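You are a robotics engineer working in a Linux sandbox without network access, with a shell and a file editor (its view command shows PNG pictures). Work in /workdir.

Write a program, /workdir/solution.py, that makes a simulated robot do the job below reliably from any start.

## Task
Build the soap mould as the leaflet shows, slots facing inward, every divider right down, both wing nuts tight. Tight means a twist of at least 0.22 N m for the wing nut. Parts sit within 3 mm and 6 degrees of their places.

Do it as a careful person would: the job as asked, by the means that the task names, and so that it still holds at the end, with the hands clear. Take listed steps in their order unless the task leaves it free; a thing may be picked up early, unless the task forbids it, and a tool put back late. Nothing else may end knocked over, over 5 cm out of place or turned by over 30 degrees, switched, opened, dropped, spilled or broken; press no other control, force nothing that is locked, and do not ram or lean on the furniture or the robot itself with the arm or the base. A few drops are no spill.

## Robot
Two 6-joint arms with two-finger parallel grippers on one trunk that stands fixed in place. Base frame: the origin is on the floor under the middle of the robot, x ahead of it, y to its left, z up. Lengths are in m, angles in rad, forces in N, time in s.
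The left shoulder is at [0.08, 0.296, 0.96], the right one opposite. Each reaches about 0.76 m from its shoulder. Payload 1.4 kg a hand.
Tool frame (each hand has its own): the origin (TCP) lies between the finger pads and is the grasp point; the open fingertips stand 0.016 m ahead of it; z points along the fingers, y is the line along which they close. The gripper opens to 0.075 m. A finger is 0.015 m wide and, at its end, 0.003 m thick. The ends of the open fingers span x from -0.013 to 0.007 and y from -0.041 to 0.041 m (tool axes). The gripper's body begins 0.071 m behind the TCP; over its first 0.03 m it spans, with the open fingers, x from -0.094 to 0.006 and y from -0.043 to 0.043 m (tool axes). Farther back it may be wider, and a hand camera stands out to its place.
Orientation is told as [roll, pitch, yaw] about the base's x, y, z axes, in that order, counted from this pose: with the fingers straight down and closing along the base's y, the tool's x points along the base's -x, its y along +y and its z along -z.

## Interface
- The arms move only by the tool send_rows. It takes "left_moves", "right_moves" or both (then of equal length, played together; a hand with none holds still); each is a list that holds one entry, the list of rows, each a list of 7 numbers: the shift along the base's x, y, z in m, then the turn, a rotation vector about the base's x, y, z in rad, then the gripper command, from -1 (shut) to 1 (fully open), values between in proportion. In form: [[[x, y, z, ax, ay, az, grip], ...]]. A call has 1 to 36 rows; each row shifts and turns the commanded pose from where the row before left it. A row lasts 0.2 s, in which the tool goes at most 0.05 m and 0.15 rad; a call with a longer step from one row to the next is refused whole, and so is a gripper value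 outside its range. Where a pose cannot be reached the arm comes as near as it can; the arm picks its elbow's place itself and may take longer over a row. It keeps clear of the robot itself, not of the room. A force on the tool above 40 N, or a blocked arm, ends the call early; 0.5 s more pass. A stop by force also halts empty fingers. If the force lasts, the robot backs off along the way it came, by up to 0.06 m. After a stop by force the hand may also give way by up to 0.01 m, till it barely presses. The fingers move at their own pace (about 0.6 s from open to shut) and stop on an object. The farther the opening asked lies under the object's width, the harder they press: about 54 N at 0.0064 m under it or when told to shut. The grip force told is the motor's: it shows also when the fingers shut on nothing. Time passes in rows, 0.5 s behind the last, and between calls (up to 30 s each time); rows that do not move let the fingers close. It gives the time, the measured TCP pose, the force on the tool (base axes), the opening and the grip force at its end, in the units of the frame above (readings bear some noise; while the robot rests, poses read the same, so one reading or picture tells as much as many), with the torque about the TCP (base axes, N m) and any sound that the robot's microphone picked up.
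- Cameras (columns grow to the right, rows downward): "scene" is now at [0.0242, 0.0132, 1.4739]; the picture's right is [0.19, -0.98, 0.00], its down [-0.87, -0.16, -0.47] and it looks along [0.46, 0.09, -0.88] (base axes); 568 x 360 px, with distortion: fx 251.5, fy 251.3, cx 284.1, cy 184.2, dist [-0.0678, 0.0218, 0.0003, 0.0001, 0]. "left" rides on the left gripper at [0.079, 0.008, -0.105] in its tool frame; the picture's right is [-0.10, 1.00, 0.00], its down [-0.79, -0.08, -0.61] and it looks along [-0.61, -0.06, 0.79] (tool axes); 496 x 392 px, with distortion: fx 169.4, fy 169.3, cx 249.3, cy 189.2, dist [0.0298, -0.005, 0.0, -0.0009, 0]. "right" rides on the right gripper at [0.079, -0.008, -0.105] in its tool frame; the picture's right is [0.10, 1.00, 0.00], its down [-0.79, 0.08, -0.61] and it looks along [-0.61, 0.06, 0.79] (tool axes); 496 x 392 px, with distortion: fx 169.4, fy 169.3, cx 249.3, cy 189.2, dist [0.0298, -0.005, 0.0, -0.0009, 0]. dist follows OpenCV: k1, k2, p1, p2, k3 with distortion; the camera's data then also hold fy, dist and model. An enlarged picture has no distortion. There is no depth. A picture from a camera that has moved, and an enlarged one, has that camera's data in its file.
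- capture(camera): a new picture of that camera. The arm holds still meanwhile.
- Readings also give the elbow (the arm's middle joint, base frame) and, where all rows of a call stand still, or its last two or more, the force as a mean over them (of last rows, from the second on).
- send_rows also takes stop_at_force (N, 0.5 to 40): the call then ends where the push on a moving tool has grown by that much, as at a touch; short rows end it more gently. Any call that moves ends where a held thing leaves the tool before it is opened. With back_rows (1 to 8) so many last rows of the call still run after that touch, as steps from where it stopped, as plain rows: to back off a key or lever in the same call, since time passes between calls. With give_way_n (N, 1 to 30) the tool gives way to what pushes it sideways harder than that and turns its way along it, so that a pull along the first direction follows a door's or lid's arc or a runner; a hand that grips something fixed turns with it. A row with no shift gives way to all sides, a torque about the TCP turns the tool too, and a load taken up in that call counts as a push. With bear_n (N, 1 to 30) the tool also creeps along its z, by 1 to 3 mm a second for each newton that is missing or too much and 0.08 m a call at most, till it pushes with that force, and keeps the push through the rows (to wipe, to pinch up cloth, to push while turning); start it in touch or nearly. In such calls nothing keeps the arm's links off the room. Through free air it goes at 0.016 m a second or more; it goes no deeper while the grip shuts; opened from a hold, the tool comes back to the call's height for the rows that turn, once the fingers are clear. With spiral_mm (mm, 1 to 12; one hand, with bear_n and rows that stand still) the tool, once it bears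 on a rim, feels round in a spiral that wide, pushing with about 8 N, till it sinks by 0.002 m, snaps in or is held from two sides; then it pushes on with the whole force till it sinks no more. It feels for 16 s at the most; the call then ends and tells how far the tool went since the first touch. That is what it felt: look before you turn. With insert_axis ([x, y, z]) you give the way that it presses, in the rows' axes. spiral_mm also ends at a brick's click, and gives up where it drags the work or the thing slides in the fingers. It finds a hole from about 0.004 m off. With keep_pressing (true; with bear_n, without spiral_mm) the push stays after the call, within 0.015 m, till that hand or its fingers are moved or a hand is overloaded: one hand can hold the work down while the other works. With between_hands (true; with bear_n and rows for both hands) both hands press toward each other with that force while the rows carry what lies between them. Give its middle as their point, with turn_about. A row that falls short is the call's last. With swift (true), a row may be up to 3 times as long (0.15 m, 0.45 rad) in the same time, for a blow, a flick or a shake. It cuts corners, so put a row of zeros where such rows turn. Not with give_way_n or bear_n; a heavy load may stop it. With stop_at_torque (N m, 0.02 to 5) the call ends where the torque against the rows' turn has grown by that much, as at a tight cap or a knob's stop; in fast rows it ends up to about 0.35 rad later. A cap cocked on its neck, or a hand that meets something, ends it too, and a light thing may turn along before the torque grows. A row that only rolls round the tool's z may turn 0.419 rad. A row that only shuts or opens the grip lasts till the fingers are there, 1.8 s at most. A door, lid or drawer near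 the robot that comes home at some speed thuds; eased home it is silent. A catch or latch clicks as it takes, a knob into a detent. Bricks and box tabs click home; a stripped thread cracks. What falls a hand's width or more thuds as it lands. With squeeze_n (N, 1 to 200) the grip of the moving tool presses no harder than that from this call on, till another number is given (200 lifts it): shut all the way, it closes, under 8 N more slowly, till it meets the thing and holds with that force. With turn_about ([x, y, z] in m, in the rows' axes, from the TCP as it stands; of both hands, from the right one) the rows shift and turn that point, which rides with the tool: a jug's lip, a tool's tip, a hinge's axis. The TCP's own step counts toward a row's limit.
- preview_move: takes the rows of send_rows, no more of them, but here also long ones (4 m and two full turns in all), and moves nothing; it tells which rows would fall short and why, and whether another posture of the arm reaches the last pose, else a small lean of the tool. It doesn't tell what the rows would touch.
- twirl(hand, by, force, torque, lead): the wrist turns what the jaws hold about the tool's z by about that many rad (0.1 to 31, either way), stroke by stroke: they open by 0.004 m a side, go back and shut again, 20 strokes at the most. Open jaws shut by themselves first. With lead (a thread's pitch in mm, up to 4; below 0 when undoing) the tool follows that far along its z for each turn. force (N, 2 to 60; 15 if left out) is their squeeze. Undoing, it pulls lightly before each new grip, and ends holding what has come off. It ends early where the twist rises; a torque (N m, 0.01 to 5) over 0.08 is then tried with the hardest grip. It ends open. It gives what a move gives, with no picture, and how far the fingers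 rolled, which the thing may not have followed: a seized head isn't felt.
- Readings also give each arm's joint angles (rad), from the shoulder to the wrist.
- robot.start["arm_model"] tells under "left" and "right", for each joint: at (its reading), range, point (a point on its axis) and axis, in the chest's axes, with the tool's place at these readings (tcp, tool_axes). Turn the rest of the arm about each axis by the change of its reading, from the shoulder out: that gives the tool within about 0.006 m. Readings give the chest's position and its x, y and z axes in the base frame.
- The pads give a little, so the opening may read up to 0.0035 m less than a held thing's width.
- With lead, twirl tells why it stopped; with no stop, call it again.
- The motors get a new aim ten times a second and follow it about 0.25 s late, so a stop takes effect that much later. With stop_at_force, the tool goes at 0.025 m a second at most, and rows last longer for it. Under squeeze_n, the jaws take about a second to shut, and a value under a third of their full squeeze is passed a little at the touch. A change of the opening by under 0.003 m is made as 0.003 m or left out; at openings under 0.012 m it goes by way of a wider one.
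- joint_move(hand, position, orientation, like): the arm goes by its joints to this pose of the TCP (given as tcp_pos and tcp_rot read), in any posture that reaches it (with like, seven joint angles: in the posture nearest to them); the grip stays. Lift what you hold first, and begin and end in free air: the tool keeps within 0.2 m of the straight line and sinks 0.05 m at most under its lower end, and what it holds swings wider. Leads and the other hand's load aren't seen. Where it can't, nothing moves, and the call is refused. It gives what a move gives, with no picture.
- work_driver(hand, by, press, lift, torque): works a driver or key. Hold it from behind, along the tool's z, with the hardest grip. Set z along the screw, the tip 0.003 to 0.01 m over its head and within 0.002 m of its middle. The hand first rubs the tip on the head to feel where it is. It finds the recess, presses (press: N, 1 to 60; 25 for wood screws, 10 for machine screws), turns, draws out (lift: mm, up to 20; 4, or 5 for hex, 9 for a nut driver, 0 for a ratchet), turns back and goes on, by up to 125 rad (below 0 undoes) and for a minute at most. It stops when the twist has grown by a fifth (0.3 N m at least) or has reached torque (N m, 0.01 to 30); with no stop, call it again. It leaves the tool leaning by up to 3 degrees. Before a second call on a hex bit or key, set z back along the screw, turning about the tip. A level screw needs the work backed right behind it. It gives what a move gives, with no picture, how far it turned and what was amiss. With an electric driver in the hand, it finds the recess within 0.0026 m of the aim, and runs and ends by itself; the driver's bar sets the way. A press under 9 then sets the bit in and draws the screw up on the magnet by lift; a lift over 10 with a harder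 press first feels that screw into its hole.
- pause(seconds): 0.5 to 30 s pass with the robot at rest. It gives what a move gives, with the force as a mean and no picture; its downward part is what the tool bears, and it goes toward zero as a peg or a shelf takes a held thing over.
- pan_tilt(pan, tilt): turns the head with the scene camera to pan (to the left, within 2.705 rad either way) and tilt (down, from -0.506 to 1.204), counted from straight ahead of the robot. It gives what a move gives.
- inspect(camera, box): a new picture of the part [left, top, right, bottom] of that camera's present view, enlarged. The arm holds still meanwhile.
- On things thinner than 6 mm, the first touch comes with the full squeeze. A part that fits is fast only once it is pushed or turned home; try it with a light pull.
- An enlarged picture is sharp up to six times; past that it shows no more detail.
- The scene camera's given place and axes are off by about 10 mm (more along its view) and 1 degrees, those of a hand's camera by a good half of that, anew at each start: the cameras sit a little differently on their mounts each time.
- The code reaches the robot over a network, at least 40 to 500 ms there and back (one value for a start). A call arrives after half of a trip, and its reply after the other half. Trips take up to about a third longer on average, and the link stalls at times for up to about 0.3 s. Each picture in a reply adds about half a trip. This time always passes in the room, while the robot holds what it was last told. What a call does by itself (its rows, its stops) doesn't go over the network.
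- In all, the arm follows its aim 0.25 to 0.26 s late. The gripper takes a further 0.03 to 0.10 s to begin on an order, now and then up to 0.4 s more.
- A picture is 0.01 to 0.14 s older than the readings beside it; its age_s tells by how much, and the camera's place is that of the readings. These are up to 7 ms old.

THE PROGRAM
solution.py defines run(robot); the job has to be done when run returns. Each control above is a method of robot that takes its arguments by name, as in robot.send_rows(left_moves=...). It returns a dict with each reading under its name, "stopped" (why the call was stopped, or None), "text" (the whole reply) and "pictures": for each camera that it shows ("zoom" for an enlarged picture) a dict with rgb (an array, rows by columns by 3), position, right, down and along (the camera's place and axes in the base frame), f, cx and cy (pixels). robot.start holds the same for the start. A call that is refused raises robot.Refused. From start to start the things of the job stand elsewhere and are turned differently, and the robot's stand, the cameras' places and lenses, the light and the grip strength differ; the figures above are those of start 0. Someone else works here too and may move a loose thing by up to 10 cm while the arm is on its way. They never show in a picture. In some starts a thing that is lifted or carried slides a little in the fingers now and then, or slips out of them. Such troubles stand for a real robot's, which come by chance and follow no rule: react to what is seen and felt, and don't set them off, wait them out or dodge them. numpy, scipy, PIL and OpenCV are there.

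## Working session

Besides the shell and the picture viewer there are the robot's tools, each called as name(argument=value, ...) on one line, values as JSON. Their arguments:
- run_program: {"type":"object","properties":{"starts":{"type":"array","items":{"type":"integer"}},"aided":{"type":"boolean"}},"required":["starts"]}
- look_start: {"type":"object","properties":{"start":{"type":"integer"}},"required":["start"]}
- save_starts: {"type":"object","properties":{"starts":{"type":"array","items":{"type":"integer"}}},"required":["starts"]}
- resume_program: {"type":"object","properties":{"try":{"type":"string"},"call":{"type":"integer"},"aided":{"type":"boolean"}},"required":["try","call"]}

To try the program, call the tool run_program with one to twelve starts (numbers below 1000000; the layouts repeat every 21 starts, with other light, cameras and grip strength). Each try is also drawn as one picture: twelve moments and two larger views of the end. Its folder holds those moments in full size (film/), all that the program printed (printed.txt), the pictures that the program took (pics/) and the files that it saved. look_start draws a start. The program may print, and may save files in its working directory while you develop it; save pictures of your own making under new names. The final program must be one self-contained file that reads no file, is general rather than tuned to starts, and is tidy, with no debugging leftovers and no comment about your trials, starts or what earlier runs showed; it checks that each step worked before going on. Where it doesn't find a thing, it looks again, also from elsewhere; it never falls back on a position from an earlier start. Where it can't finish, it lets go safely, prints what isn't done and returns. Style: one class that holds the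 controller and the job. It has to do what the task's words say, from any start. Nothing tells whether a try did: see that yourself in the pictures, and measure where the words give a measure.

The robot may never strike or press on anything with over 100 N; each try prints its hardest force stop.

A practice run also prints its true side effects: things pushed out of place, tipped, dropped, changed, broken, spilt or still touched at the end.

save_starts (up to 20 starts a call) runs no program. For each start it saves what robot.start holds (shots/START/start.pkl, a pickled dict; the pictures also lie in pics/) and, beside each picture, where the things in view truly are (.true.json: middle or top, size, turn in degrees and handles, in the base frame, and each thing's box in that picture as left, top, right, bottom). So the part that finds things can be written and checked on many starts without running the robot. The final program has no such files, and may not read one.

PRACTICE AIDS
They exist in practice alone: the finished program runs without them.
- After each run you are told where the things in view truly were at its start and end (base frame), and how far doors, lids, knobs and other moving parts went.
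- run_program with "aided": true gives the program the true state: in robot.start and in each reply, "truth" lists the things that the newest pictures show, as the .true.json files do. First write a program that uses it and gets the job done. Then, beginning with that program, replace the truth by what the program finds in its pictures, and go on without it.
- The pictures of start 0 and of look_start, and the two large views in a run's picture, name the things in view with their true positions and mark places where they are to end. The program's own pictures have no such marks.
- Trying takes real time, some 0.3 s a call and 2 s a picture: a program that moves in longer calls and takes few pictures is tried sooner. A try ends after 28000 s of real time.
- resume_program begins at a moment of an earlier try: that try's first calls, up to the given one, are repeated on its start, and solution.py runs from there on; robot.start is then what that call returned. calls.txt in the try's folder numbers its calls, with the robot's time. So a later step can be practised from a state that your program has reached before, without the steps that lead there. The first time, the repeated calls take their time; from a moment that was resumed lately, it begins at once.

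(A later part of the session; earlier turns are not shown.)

```bash
cd /workdir && cat src/e_core.py
```

```text
# ------------------------------------------------------------------ the job

SHIVER = np.array([0.5, 1.1, -0.8, 0.7, -0.65, -0.7]) * DEG
FOLDED = np.array([0, -0.2, 0.3, 1.35, 0, 0])
STRETCHED = np.array([0, 0.45, -0.45, 1.35, 0, 0])
CARRY = np.array([0, 0.1, 0.05, 1.35, 0, 0])
MOST_SAG = 0.014
WIDE_OPEN = 0.075
RELEASE = 0.01
FEELING = (0, 2 * MM, 0, 3 * MM, 3 * MM, 4 * MM, 0, 5 * MM, 5 * MM)
ROUND_WINGS, ROUND_BOSS = 0.052, 0.022
TIGHT = 0.22
THREAD, PITCH = 7 * MM, 1.25 * MM
STARTED = THREAD + 4.5 * MM
BY_THE_WINGS = 7.0
PATIENCE = 7
CLEAR_LEAD = 18
STROKE = np.linspace(np.pi / 2, -np.pi / 2, 13)
SLOPS = np.array(list(product((0, -10, 10, -20, 20, -35, 35, -50, 50), (0, -7, 7, -15, 15, -25, 25, -35, 35))))
TIP_ENDS = np.array([(-4.7 * MM, 0, 16 * MM, 1), (7 * MM, 0, 16 * MM, 1)])
IN_THE_AIR = np.array([level(*values) @ pose(axes=turn([0, slope * DEG, 0])) for slope, *values in
                       product((0, 57), (0.38, 0.44, 0.5), (-0.1, 0, 0.1), (0.92, 0.97), np.arange(12) * 30 * DEG)])
ASIDE = 0.69


class MouldBuilder:
    """Controls both arms and builds the mould."""

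    def __init__(self, robot):
        self.robot = robot
        self.parts = []
        self.reserved = False
        self.failed = []
        self.block_shift = 0.0
        self.arms = [self.make_arm(side) for side in ("left", "right")]
        self.note(robot.start)

    # -------------------------------------------------------------- moving

    def make_arm(self, side):
        start = self.robot.start
        chain = make_chain(start["arm_model"][side], np.array(start["chest position"]))
        tool = self.read_pose(start, side)
        angles = inverse(chain, tool)[0]
        outward = np.sign(chain.points[0, 1]) * np.eye(6)[0]
        view = make_view(start["pictures"][side], TABLE_GREEN)
        return Record(side=side, outward=outward, chain=chain, angles=angles, aim=angles, sag=np.zeros(6),
                      offsets=np.zeros(6), fix=np.eye(4), doubt=STEADY, opening=WIDE_OPEN, load=None, resting=False, astray=False,
                      mount=inv(tool) @ view.stated, lens=Record(f=view.f, centre=view.centre, size=view.size),
                      table=view.table)

    @staticmethod
    def read_pose(reply, side):
        axes = Rotation.from_euler("xyz", reply[side + "_tcp_rot"]).as_matrix() @ FINGERS_DOWN
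        return pose(reply[side + "_tcp_pos"], axes)

    def note(self, reply):
        """Takes in the readings of a reply."""
        self.reply = reply
        for arm in self.arms:
            arm.angles = inverse(arm.chain, self.read_pose(reply, arm.side))[0]
            arm.width = reply[arm.side + "_gripper_width"]
            arm.force, arm.torque = (np.array(reply[arm.side + key]) for key in ("_ft_force", "_torque"))

    @staticmethod
    def posture(arm):
        """The joint angles as they truly are."""
        return arm.angles + arm.offsets

    def tool(self, arm):
        return arm.fix @ forward(arm.chain, self.posture(arm))

    @staticmethod
    def solve(arm, tools):
        return inverse(arm.chain, inv(arm.fix) @ tools)

    def send(self, arm, aims, **options):
        """Sends one row for each commanded posture. Returns why the robot stopped early, if it did."""
        for first in range(0, len(aims), 36):
            batch = np.vstack([arm.aim, aims[first:first + 36]])
            tools = forward(arm.chain, batch)
            rows = np.c_[gap(tools[:-1], tools[1:]), np.full(len(batch) - 1, 2 * arm.opening / WIDE_OPEN - 1)]
            self.note(self.robot.send_rows(**{arm.side + "_moves": [rows.tolist()]}, **options))
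            arm.resting = False
            stopped = self.reply["stopped"] or ("out of reach" if "out of reach" in self.reply["text"] else None)
            arm.aim, arm.astray = (arm.angles, True) if stopped else (batch[-1], arm.astray)
            LAG(self, arm)
            if arm.load and arm.width < arm.grasped - 2 * MM:
                raise Setback(f"the {arm.load.shape.name} slipped out of the jaws")
            if stopped:
                return stopped
        return None

    def glide(self, arm, postures, pace=1.0, shiver=0.0, **options):
        """Moves through true postures. A shiver, which dies away at the end, keeps the joints from sticking."""
        pace = min(pace, 0.6) if shiver else pace
        path = spaced(arm.chain, np.vstack([arm.aim + arm.offsets - arm.sag, postures]), 0.04 * pace, 0.12 * pace)
        if shiver:
            path = np.vstack([path, [path[-1]] * 4])
            left = np.arange(len(path))[::-1]
            path += np.outer((-1) ** left * (left / 4).clip(0, 1), shiver * SHIVER)
        return self.send(arm, path - arm.offsets + arm.sag, **options)

    def slide(self, arm, *goals, **options):
        """Moves the tool along straight lines through the given poses."""
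        tools = [arm.fix @ forward(arm.chain, arm.aim + arm.offsets - arm.sag)]
        for goal in goals:
            start, step = tools[-1], gap(tools[-1], goal)
            count = 1 + int(max(norm(step[:3]) / 0.015, norm(step[3:]) / 0.1))
            tools += [moved(start, *np.split(step * (k + 1) / count, 2)) for k in range(count)]
        return self.glide(arm, self.solve(arm, np.array(tools[1:]))[0], **options)

    def settle(self, arm, goal, within=1.2 * MM, tries=3, pace=0.4):
        """Moves to a pose in free air and corrects until the tool is there. Returns by how much it still misses.

        What a joint lacks is its sag.
        """
        wanted = self.solve(arm, goal)[0]
        for _ in range(tries):
            self.slide(arm, goal, pace=pace, shiver=1)
            miss = distance(self.tool(arm), goal)
            sag = arm.sag + np.clip(miss / (6 * MM), 0.5, 0.8) * (wanted - self.posture(arm))
            arm.sag = sag / max(1, distance(*forward(arm.chain, np.array([wanted, wanted + sag]))) / MOST_SAG)
            if miss < within:
                break
        return miss

    def grip(self, arm, opening, **options):
        arm.opening = opening
        self.send(arm, arm.aim[None], **options)

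    def other(self, arm):
        return self.arms[arm is self.arms[0]]

    @staticmethod
    def hand(tool, opening, load=None):
        """The shapes and poses of a hand and its load."""
        return [(jaws(round(opening / MM)), tool), (WRIST, tool)] + ([(load.shape, tool @ load.held)] if load else [])

    def things(self, *left_out):
        """The shapes and poses of what stands on the table."""
        loads = [arm.load for arm in self.arms if arm.load]
        return [(part.shape, part.pose) for part in self.parts if part not in loads and part not in left_out]

    @staticmethod
    def room(members, things, enough=0.03):
        """How far some shapes stay from others, from the table and from the walls, up to a bound."""
        least = enough
        for shape, frame in members:
            corners = apply(frame, shape.corners)
            height = corners[:, 2].min() - TABLE
            least = min(least, height + (0.012 if shape is not WRIST and height > -1 * MM else 0),
                        ASIDE - np.abs(corners[:, 1]).max())
            for thing in things:
                least = clearance(shape, frame, *thing, least) if least > 0 else least
        return least

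    def travel(self, arm, goal, alone=True):
        """Moves to a posture, swinging as far up on the way as it takes to keep clear of everything."""
        other = self.other(arm)
        if alone and not other.load:
            self.rest(other)
        things = self.things() + self.hand(self.tool(other), other.width, other.load)
        start, arm.fix, arm.doubt, arm.sag = self.posture(arm), np.eye(4), STEADY, np.zeros(6)
        bones = skeleton(other.chain, self.posture(other))

        def room_at(posture):
            tool = forward(arm.chain, posture)
            return min(self.room(self.hand(tool, arm.opening, arm.load), things), inverse(arm.chain, tool)[1] + 0.025,
                       elbow_room(skeleton(arm.chain, posture), bones) + 0.025)

        needed, ways = min(0.025, 0.8 * room_at(start), 0.8 * room_at(goal)), []
        for shares in sorted(product((0, 0.15, 0.4, 1), repeat=2), key=sum):
            vias = [end + share * (CARRY - end) * (0, 1, 1, 1, 1, 0) for end, share in zip((start, goal), shares)]
            path = spaced(arm.chain, np.array([start, *vias, goal]), 0.025, 0.15)
            ways.append((min(map(room_at, path)), [*vias, goal]))
            if ways[-1][0] >= needed:
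                break
        if stopped := self.glide(arm, max(ways, key=lambda way: way[0])[1], pace=0.7 if arm.load else 1):
            raise Setback(f"the {arm.side} arm was stopped on its way ({stopped})")

    def rest(self, arm):
        if not arm.resting:
            self.travel(arm, FOLDED + 25 * DEG * arm.outward, alone=False)
            if arm.astray:  # after a stop, only this tells the commanded pose again
                tool = forward(arm.chain, arm.aim)
                orientation = Rotation.from_matrix(tool[:3, :3] @ FINGERS_DOWN).as_euler("xyz")
                self.note(self.robot.joint_move(hand=arm.side, position=tool[:3, 3].tolist(), orientation=orientation.tolist(),
                                                like=list(self.reply[arm.side + "_joint angles"])))
            arm.resting, arm.astray = True, False

    # -------------------------------------------------------------- looking

    def camera(self, arm):
        return self.tool(arm) @ arm.mount

    def picture(self, arm, points=None, rim=12):
        """A view through the hand's camera, enlarged to the given points (camera's frame) if there are any."""
        if points is None:
            picture = self.robot.capture(camera=arm.side)["pictures"][arm.side]
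        else:
            size = arm.lens.size
            pixels = project(arm.lens, points).clip(0, size)
            half = size / 2 * ((np.ptp(pixels, axis=0) + 2 * rim) / size).max().clip(1 / 6, 1)
            middle = ((pixels.min(0) + pixels.max(0)) / 2).clip(half, size - half)
            corners = np.r_[middle - half, middle + half].round().astype(int).tolist()
            picture = self.robot.inspect(camera=arm.side, box=corners)["pictures"]["zoom"]
        view = make_view(picture, arm.table)
        arm.table = 0.85 * arm.table + 0.15 * view.table
        return view

    def vantages(self, arm, point, away, heading=0.0, slant=0.0):
        """Postures that have a point in the free part of the picture, the nearest to the wishes first.

        The heading is counted from the way in which the arm reaches for the point.
        """
        radial = np.arctan2(*(point - arm.chain.points[0])[1::-1])
        grid = np.meshgrid(np.arange(-9, 10) * 15 * DEG, np.arange(8) * 9 * DEG, (1, 1.25, 1.55, 1.9), (0, -0.5, 0.5))
        turns, slants, ranges, sways = (values.ravel() for values in grid)
        axes = turn(np.outer(radial + turns + sways, UP)) @ turn(np.outer(16 * DEG - slants, (0, 1, 0))) @ FINGERS_DOWN
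        sight = np.c_[np.sin(slants) * np.cos(radial + turns), np.sin(slants) * np.sin(radial + turns), -np.cos(slants)]
        eyes = point - away * ranges[:, None] * sight
        postures, room = self.solve(arm, pose(eyes - axes @ arm.mount[:3, 3], axes))
        order = np.argsort(np.abs(turns - heading) + np.abs(slants - slant) + 2 * np.log(ranges) + 2 * np.abs(sways))
        return np.vstack([postures[order[room[order] > 0.1]], FOLDED])

    def shoot(self, arm):
        """A wide view with its arm and that arm's joint readings."""
        return Record(arm=arm, angles=arm.angles, view=self.picture(arm))

    def survey(self):
        """Takes shots of the whole table with both hands."""
        shots = []
        for arm in self.arms:
            self.rest(arm)
        for arm in self.arms:
            arm.opening = WIDE_OPEN
            for swing, posture in ((20, STRETCHED), (-15, STRETCHED), (-50, STRETCHED),
                                   (-60, FOLDED), (-20, FOLDED), (25, FOLDED)):
                self.glide(arm, posture + swing * DEG * arm.outward)
                shots.append(self.shoot(arm))
        return shots

    @staticmethod
    def camera_of(shot):
        return forward(shot.arm.chain, shot.angles + shot.arm.offsets) @ shot.arm.mount

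    def sight_fingers(self, arm):
        """Measures where the camera sits on the hand. Returns that pose and the share of the fingers found."""
        fingers = Record(shape=jaws(round(arm.width / MM)), pose=inv(arm.mount), held=True,
                         slack=np.repeat([0.01, 0.007], 3))
        view = self.picture(arm, apply(fingers.pose, box(0, 0, -0.05, 0.05, -0.03, 0.03)))
        fit([view], np.eye(4), ROUGH, [fingers], reaches=(50, 35, 20, 12, 8, 6, 5))
        return inv(fingers.pose), fingers.match

    def calibrate(self, shots):
        """Finds the joints' offsets and the cameras' mounts from several views of the fingers and of the base."""
        found = [(body.match * body.support, self.camera_of(shot) @ body.pose) for shot in shots
                 if (body := spot_base(shot.view, self.camera_of(shot)))]
        if not found:
            raise Setback("the base is not in sight")
        rough = max(found, key=lambda entry: entry[0])[1]
        sightings = []
        for arm in self.arms:
            mounts = []
            for aside, away, slant in ((0, 0.36, 40), (50, 0.3, 0), (25, 0.36, 0), (0, 0.3, 0),
                                           (-25, 0.3, 40), (-50, 0.3, 0)):
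                self.glide(arm, self.vantages(arm, rough[:3, 3], away, aside * DEG, slant * DEG)[0], shiver=1)
                if sum(match > 0.85 for _, match in mounts) < 2:
                    mounts.append(self.sight_fingers(arm))
                shots.append(self.shoot(arm))
                body = spot_base(shots[-1].view, self.camera(arm))
                if body:
                    close = self.picture(arm, apply(body.pose, BASE.at))
                    fit([close], np.eye(4), ROUGH, [body], reaches=(24, 16, 10, 6, 4, 3, 2, 2))
                if body and body.match > 0.8:
                    if np.dot((self.camera(arm) @ body.pose)[:3, 0], rough[:3, 0]) < 0:
                        body.pose = body.pose @ HALF_TURN
                    sightings.append(Record(arm=arm, angles=arm.angles, base=body.pose))
            best = max(match for _, match in mounts)
            changes = [gap(arm.mount, mount) for mount, match in mounts if match > 0.8 * best]
            arm.mount = moved(arm.mount, *np.split(np.median(changes, 0), 2))
            self.rest(arm)
        mounts = [arm.mount for arm in self.arms]

        def misfit(values):
            for arm, mount, (offsets, change) in zip(self.arms, mounts, values[3:].reshape(2, 2, 6)):
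                arm.offsets, arm.mount = offsets, pose(change[:3], turn(change[3:])) @ mount
            base = level(*values[:2], TABLE, values[2])
            gaps = [gap(self.camera_of(s), base @ inv(s.base)) / np.repeat([1.2 * MM, 0.2 * DEG], 3) for s in sightings]
            return np.r_[np.ravel(gaps), values[3:] / np.tile(np.repeat([2 * DEG, 0.6 * MM, 0.3 * DEG], (6, 3, 3)), 2)]

        result = least_squares(misfit, np.r_[rough[:2, 3], yaw_of(rough), np.zeros(24)], loss="soft_l1")
        misfit(result.x)
        DEBUG('cal', len(sightings), result.x[:2] * 1e3, result.x[2] / DEG, result.fun[:-24].reshape(-1, 6).std(0),
              result.x[3:].reshape(2, 12) * np.repeat([57.3, 1e3, 57.3], (6, 3, 3)))
        for arm in self.arms:
            arm.chain.limits = arm.chain.limits + arm.offsets[:, None]
        return level(*result.x[:2], TABLE, result.x[2])
```

```bash
cd /workdir && cat src/f_find.py src/g_plan.py
```

```text
    def add_part(self, shape, frame=np.eye(4), on=None, lost=True):
        """on is the part that carries this one; guesses are the poses it may have until it has been examined.

        Its haunt is the carrier and the place there that it last came out of or was about to go into.
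        """
        part = Record(number=len(self.parts), shape=shape, pose=frame, on=on, lost=lost,
                      held=None, guesses=[], haunt=None, done=False)
        self.parts.append(part)
        return part

    def group(self, part):
        """The part that stands on the table under this one, or itself, followed by all that it carries."""
        root = part.on or part
        return [root] + [other for other in self.parts if other.on is root]

    def take_stock(self):
        """Calibrates the arms and finds everything on the table."""
        shots = self.survey()
        base = self.calibrate(shots)
        corner, leaflet = map_table([(shot.view, self.camera_of(shot)) for shot in shots])
        DEBUG('edge', corner[:2, 3] * 1e3, yaw_of(corner) / DEG, 'leaflet', leaflet[:2, 3] * 1e3, yaw_of(leaflet) / DEG)
        self.floor = (FLOOR, corner)
        self.top = footprint(apply(corner, box(0, 1, 0, TABLE_WIDTH, 0, 0)))
        self.ground = self.top & footprint(box(0, 0.8, -ASIDE, ASIDE, 0, 0))
        self.ground &= ~footprint(apply(leaflet, box(-0.21, 0.21, -0.095, 0.4, 0, 0)))
        self.add_part(LEAFLET, leaflet, lost=False)
        self.base, self.block = self.add_part(BASE, base, lost=False), self.add_part(BLOCK)
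        for shape, frame in RACK:
            self.add_part(shape, frame, self.block)
        for shape in (SIDE, SIDE, BAR, BAR, END, END, NUT, NUT):
            self.add_part(shape)
        self.search_table(shots)

    def search_table(self, shots):
        """Finds the lost parts, each from the shots and then from close by."""
        for part in self.parts:
            if part.lost and not part.on:
                if not (self.in_haunt(part) or self.track_down(part, shots) or self.group(part) == [self.block]):
                    raise Setback(f"a {part.shape.name} is nowhere to be seen")
                for member in self.group(part):
                    member.lost = False

    def in_haunt(self, part):
        """Whether a part that was lost has dropped into its haunt."""
        if part.haunt:
            (part.on, place), part.haunt, before = part.haunt, None, part.pose
            part.pose, part.guesses = part.on.pose @ place, []
            if not any(self.look(self.go_and_see(part, aside), part) for aside in (0, 50 * DEG)):
                part.on, part.pose = None, before
        return part.on

    def track_down(self, part, shots):
        """Searches the table for a part, with more shots from other places each time that it is not found."""
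        known = [thing for thing in self.parts if not thing.lost]
        taken = np.any([footprint(apply(thing.pose, thing.shape.corners)) for thing in known], 0)
        free, misses = self.ground & ~cv2.dilate(taken.astype(np.uint8), disc(16 * MM)).astype(bool), 0
        for x in (None, None, 0.4, 0.62, 0.5):
            if x == 0.4:
                shots[:] = self.survey()
            for arm, y in product(self.arms if x else [], (0.45, 0.25, 0.05)):
                self.travel(arm, self.vantages(arm, np.array([x, y * arm.outward[0], TABLE]), 0.32)[0])
                shots.append(self.shoot(arm))
            shares = carve([(shot.view, self.camera_of(shot)) for shot in shots], known, self.top)
            if locate(shares, self.group(part), free & (misses < 2)):
                middle = apply(part.pose, part.shape.middle)
                if self.examine(part) and not taken[cells_of(apply(part.pose, part.shape.middle))]:
                    return True
                misses = misses + footprint(middle[None], 0.03)
                shots += [self.shoot(arm) for arm in self.arms if not arm.resting]
        return False

    def body(self, part):
        slack = IN_RACK if part.on is self.block else PLAY if part.on else FIXED if part.held is None else SLIPPED
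        if part.shape is NUT:
            slack = ON_THREAD if part.on else FIXED if part.pose[2, 2] > 0.7 else ROCKING
        return Record(shape=part.shape, pose=part.pose, held=False, slack=slack)

    def match(self, arm, views, group, doubt, reaches):
        """Fits a group of parts, which may have shifted on the table, and the hand's load to some views."""
        camera, centre = self.camera(arm), apply(group[0].pose, group[0].shape.middle)
        shifts = np.c_[np.eye(6)[:, :2] * doubt[0], np.r_[np.cross(UP, camera[:3, 3] - centre), UP] * doubt[1]]
        bodies = [self.body(part) for part in group]
        if arm.load:
            bodies.append(Record(shape=arm.load.shape, pose=inv(arm.mount) @ arm.load.held, held=True, slack=IN_HAND))
        left_out = [part for part in self.parts if part.lost] + [self.parts[part.number] for part in group]
        near = [thing for thing in self.things(*left_out) if norm(thing[1][:3, 3] - centre) < 0.25]
        hands = [self.hand(self.tool(each), each.width)[0] for each in self.arms]
        covers = [(shape, inv(camera) @ frame) for shape, frame in near + hands + [self.floor]]
        result = fit(views, camera, arm.doubt + shifts @ shifts.T, bodies, covers, reaches)
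        change = camera @ inv(result.camera)
        result.shift = about(centre, UP * turn_of(change), (apply(change, centre) - centre) * (1, 1, 0))
        result.fix, result.bodies = result.shift @ inv(change), bodies
        return result

    def accept(self, arm, group, result):
        """Takes a match for true: what is level in it goes to the parts, the rest corrects the arm."""
        for part, body in zip(group, result.bodies):
            part.pose = result.shift @ body.pose
        arm.fix = result.fix @ arm.fix
        if arm.load:
            arm.load.held = arm.mount @ result.bodies[-1].pose

    def look(self, arm, part, *spots, doubt=(4 * MM, 1.5 * DEG)):
        """Measures a part that is about where it was, with its group and the load. Says whether it was there.

        Each of the spots, which are sets of points, gets an enlarged picture.
        """
        group, views = self.group(part), []
        for points in spots or [apply(part.pose, part.shape.at)]:
            points = apply(inv(self.camera(arm)), points)
            spread = doubt[0] / np.median(norm(points, axis=1))
            views.append(self.picture(arm, points, 6 + 2 * spread * arm.lens.f))
        result = self.match(arm, views, group, doubt, narrowing(2.5 * spread * views[-1].f))
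        REPORT(self, arm, 'look', part, result)
        own = [body for body, member in zip(result.bodies, group) if part in (member, member.on)]
        if not (made_out(own) or made_out(result.bodies[:len(group)]) and own[0].support > 0.45 * own[0].edges):
            return None
        self.accept(arm, group, result)
        return result

    def nearer_arm(self, part):
        """The arm that is nearer to a part, and the level way from its shoulder to the part's middle."""
        ways = [(apply(part.pose, part.shape.middle) - arm.chain.points[0]) * (1, 1, 0) for arm in self.arms]
        return min(zip(self.arms, ways), key=lambda entry: norm(entry[1]))

    def go_and_see(self, part, aside):
        """Brings the nearer hand's camera over a part, facing it if it is a plate. Returns that arm."""
        arm, way = self.nearer_arm(part)
        arm.fix, arm.opening = np.eye(4), WIDE_OPEN
        if part.shape in PLATES:
            aside += wrap(yaw_of(part.pose) + np.pi / 2 - np.arctan2(way[1], way[0]), np.pi).clip(-1, 1)
        point = apply(part.pose, part.shape.middle)
        for posture in self.vantages(arm, point, 0.2 + 0.3 * part.shape.high[0], aside, 25 * DEG):
            tool = forward(arm.chain, posture)
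            if tool[2, 3] > TABLE + 0.09 and self.room(self.hand(tool, WIDE_OPEN), self.things()) >= 0.03:
                self.travel(arm, posture)
                return arm
        raise Setback(f"there is no place to look at the {part.shape.name} from")

    def choose(self, arm, part, guesses, margin):
        """Takes a picture, and accepts the guess at a part's pose that fits it best when moved by up to a margin.

        Returns the scores and poses of all, the best first, or none if the part is not there.
        """
        group = self.group(part)
        layout = [inv(part.pose) @ member.pose for member in group]
        points = np.vstack([apply(inv(self.camera(arm)) @ guess @ place, member.shape.at)
                            for guess in guesses for member, place in zip(group, layout)])
        spread = margin / np.median(norm(points, axis=1))
        view, results = self.picture(arm, points, 6 + spread * arm.lens.f), []
        for guess in guesses:
            trial = [Record(**vars(member) | dict(pose=guess @ place)) for member, place in zip(group, layout)]
            results.append(self.match(arm, [view], trial, (margin / 2, 8 * margin), narrowing(spread * view.f)))
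        results.sort(key=lambda result: -result.tally[4])
        DEBUG('  scores', np.array([result.tally[4] for result in results[:8]]).round())
        REPORT(self, arm, 'choose', part, results[0])
        if not made_out(results[0].bodies):
            return []
        self.accept(arm, group, results[0])
        return [(result.tally[4], result.shift @ result.bodies[0].pose) for result in results]

    def examine(self, part):
        """Settles from close by how a part lies, out of its guesses and their look-alikes. Says whether it is there.

        A slotted wall is looked at until it is clear which way its slots face.
        """
        shape, verdicts = part.shape, []
        for aside in (0, 45 * DEG, -45 * DEG):
            arm = self.go_and_see(part, aside)
            ranking = self.choose(arm, part, look_alikes(shape, part.guesses or [part.pose], shape.yaws), 0.02)
            best = [frame for _, frame in ranking[:2]]
            if best and (ranking := self.choose(arm, part, look_alikes(shape, best, shape.yaws[:2], shape.slides), 0.007)):
                rivals = [score for score, frame in ranking if shape in WALLS and frame[:3, 1] @ part.pose[:3, 1] < 0.5
                          or shape is SIDE and frame[:3, 2] @ part.pose[:3, 2] < 0.5]
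                verdicts.append((ranking[0][0] - max(rivals, default=-np.inf), part.pose))
                DEBUG('  lead', verdicts[-1][0])
                if verdicts[-1][0] > CLEAR_LEAD:
                    break
        if verdicts:
            part.pose, part.guesses = max(verdicts, key=lambda verdict: verdict[0])[1], []
        return bool(verdicts)

    def make_sure(self, part):
        """Examines a part, or what carries it, if that is only guessed at."""
        root = self.group(part)[0]
        if root.guesses and not self.examine(root):
            raise Setback(f"the {root.shape.name} is not where it seemed to be")

    # -------------------------------------------------------------- planning

    @staticmethod
    def effort(arm, tools, lift=0.06):
        """How awkward it is to come down on each tool pose; infinite out of reach, or flat over the table."""
        room = np.minimum(inverse(arm.chain, tools)[1], inverse(arm.chain, raised(tools, lift))[1])
        possible = (room > 0.04) & ((tools[..., 2, 2] < -0.42) | (tools[..., 2, 3] > TABLE + 0.12))
        return np.where(possible, 0.15 / room.clip(0.04, 0.5) + 3 * (1 + tools[..., 2, 2]), np.inf)

    def cheapest(self, arm, tools, extra, openings, things):
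        """In each column of a table of tool poses the best one that is in reach and free: its cost and its row."""
        table = self.effort(arm, tools) + extra
        openings = np.broadcast_to(openings, table.shape)
        costs, rows = np.full(table.shape[1], np.inf), np.zeros(table.shape[1], int)
        for column in np.argsort(table.min(0)):
            for row in np.argsort(table[:, column])[:4]:
                if table[row, column] < min(costs[column], costs.min() + 8):
                    room = self.room(self.hand(tools[row, column], openings[row, column]), things, 0.015)
                    cost = table[row, column] + 6 * (1 - room / 0.015) ** 2
                    if room > 1.2 * MM and cost < costs[column]:
                        costs[column], rows[column] = cost, row
        return costs, rows

    @staticmethod
    def lies_low(part):
        return apply(part.pose, part.shape.corners)[:, 2].max() < TABLE + 0.028

    def ways_in(self, part, grasps):
        """The tool poses from which the jaws shut to the grasps, a column for each, with their costs and openings.

        In all rows but the first the jaws are turned and rolled against the part, which follows them as they shut.
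        """
        if part.shape in (NUT, BASE) or part.held is not None:
            most = (0, 0)
        else:
            most = (10, 7) if part.on else (20, 0) if self.lies_low(part) else (50, 35)
        slops, length = SLOPS[(np.abs(SLOPS) <= most).all(1)], part.pose[:3, 0]
        spins = [turn_of(turn(UP * yaw) @ turn(length * roll)) for yaw, roll in slops * DEG]
        if part.shape is NUT:  # the jaws stay level on a nut that has rolled
            spins = [np.cross(length, unit(length * (1, 1, 0)))]
        tools = part.pose @ np.array([grasp.tool for grasp in grasps])
        tools = np.array([[about(apply(tool, (0, 0, 0.01)), spin) @ tool for tool in tools] for spin in spins])
        openings = np.add.outer(np.abs(slops).sum(1) * 0.8 * MM, [grasp.opening for grasp in grasps]).clip(0, WIDE_OPEN)
        lowest = (tools[..., 2, :] @ TIP_ENDS.T).min(-1) - np.abs(tools[..., 2, 1]) * (openings / 2 + 3 * MM)
        tools[..., 2, 3] += (TABLE - lowest).clip(0, 4 * MM)
        costs = np.add.outer(np.abs(slops) @ (1 / 15, 1 / 8) + 2 * slops.any(1), [grasp.cost for grasp in grasps])
        for tool in self.failed:
            costs += 4 * (norm((tools - tool)[..., :3, :] * (1, 1, 1, 15), axis=(2, 3)) < 0.45)
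        return Record(tools=tools, costs=costs, openings=openings)

    def spots(self, part, rests):
        """Free places on the table for a part in the given rests, and a cost for each."""
        blocked = ~self.ground | self.reserved
        for shape, frame in self.things(part):
            blocked |= footprint(apply(frame, shape.corners), 0.025 * (shape is BASE))
        space = cv2.distanceTransform((~blocked).astype(np.uint8), cv2.DIST_L2, 5) * CELL
        x, y, yaw = (a.ravel() for a in np.meshgrid(np.arange(0.24, 0.57, 0.03), np.arange(-0.54, 0.55, 0.03),
                                                    np.arange(12) * 30 * DEG))
        places = pose(np.c_[x, y, 0 * x + TABLE], turn(np.outer(yaw, UP)))
        length = part.shape.high[0]
        gaps = np.min([space[cells_of(places[:, :3, 3] + along * places[:, :3, 0])]
                       for along in np.linspace(-length, length, 11)], 0) - np.ptp(apply(rests[0], part.shape.corners)[:, 1]) / 2
        costs = 2 * norm(places[:, :2, 3] - part.pose[:2, 3], axis=1) + 30 * (0.05 - gaps).clip(0) + 3 * np.abs(x - 0.38)
        costs += 20 * (np.min([norm(places[:, :2, 3] - arm.chain.points[0, :2], axis=1) for arm in self.arms], 0) - 0.42).clip(0)
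        free = gaps > 0.02
        return np.concatenate([places[free] @ rest for rest in rests]), np.tile(costs[free], len(rests))

    def beside_holder(self, arm, part, tools):
        """If a part is in a hand: which of an arm's tool poses that rules out, as costs, and the holding hand."""
        other = self.other(arm)
        if not other.load:
            return np.inf if arm.load else 0, []
        holding = part.pose @ inv(part.held)
        bones = skeleton(other.chain, inverse(other.chain, holding)[0])
        rooms = np.array([elbow_room(skeleton(arm.chain, posture), bones) for posture in inverse(arm.chain, tools)[0]])
        return np.where((rooms > 0.01) & (tools[:, 2, 2] < -0.6), 0, np.inf), self.hand(holding, other.width)

    def plan(self, part, goals, extra=0.0):
        """Chooses the arm and the grasp that take a part to one of the goals, or else to a handier place, if any do.

        extra is a cost for each arm, goal and grasp.
        """
        grasps, things = part.shape.grasps, self.things(part)
        tools, ways = np.array([grasp.tool for grasp in grasps]), self.ways_in(part, grasps)
        narrow = [grasp.width + RELEASE for grasp in grasps]
        picks = [self.cheapest(arm, ways.tools, ways.costs + barred, ways.openings, things + holder)
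                 for arm in self.arms for barred, holder in [self.beside_holder(arm, part, ways.tools[0])]]

        def best(frames, puts):
            totals = np.array([pick[0] + put[0] for pick, put in zip(picks, puts)])
            side, column = np.unravel_index(totals.argmin(), totals.shape)
            row, index = picks[side][1][column], puts[side][1][column]
            return Record(cost=totals.min(), arm=self.arms[side], grasp=grasps[column], index=index, goal=frames[index],
                          approach=inv(part.pose) @ ways.tools[row, column], opening=ways.openings[row, column],
                          strain=picks[side][0][column], direct=frames is goals)

        if np.min([pick[0] for pick in picks]) == np.inf:
            return None
        table = goals[:, None] @ tools
        puts = [self.cheapest(arm, table, self.effort(arm, table) + [grasp.cost for grasp in grasps] + more, narrow, things)
                for arm, more in zip(self.arms, np.broadcast_to(extra, (2, len(goals), len(grasps))))]
        plan = best(goals, puts)
        if plan.cost > 3.5 + np.min(extra) and goals is not IN_THE_AIR:
            frames, detours = self.spots(part, NUT.rests[:1] if part.shape is NUT and part.pose[2, 2] < 0.7 else [np.eye(4)])
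            table, detours = frames[:, None, None] @ tools, detours + (6 if part.shape in (SPINE, CROSS) else 2)
            efforts = np.array([self.effort(arm, table[:, 0]) for arm in self.arms])
            bounds = detours + sum((efforts + np.array(legs)[:, :1]).min((0, 2)) for legs in (picks, puts))
            for k in np.argsort(bounds)[:100]:
                if bounds[k] + 0.5 < plan.cost:
                    onward = min(self.cheapest(arm, table[k], put[0], ways.openings[0], things)[0].min()
                                 for arm, put in zip(self.arms, puts))
                    stops = [self.cheapest(arm, table[k], np.where(pick[0] < np.inf, detours[k] + onward, np.inf), narrow, things)
                             for arm, pick in zip(self.arms, picks)]
                    plan = min(plan, best(frames[k:k + 1], stops), key=lambda entry: entry.cost)
        DEBUG('plan', part.shape.name, np.array([best(goals, puts).cost, plan.cost, plan.strain]), plan.arm.side, 'slop', dev(inv(plan.grasp.tool) @ plan.approach)[3:].round(), 'tip', plan.grasp.tool[:3, 3] * 1e3,
              'tilt', [round(np.arcsin(-(T @ plan.grasp.tool)[2, 0]) / DEG) for T in (part.pose, plan.goal)], 'to', plan.goal[:3, 3] * 1e3, round(yaw_of(plan.goal) / DEG))
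        return plan if plan.cost < np.inf else None
```

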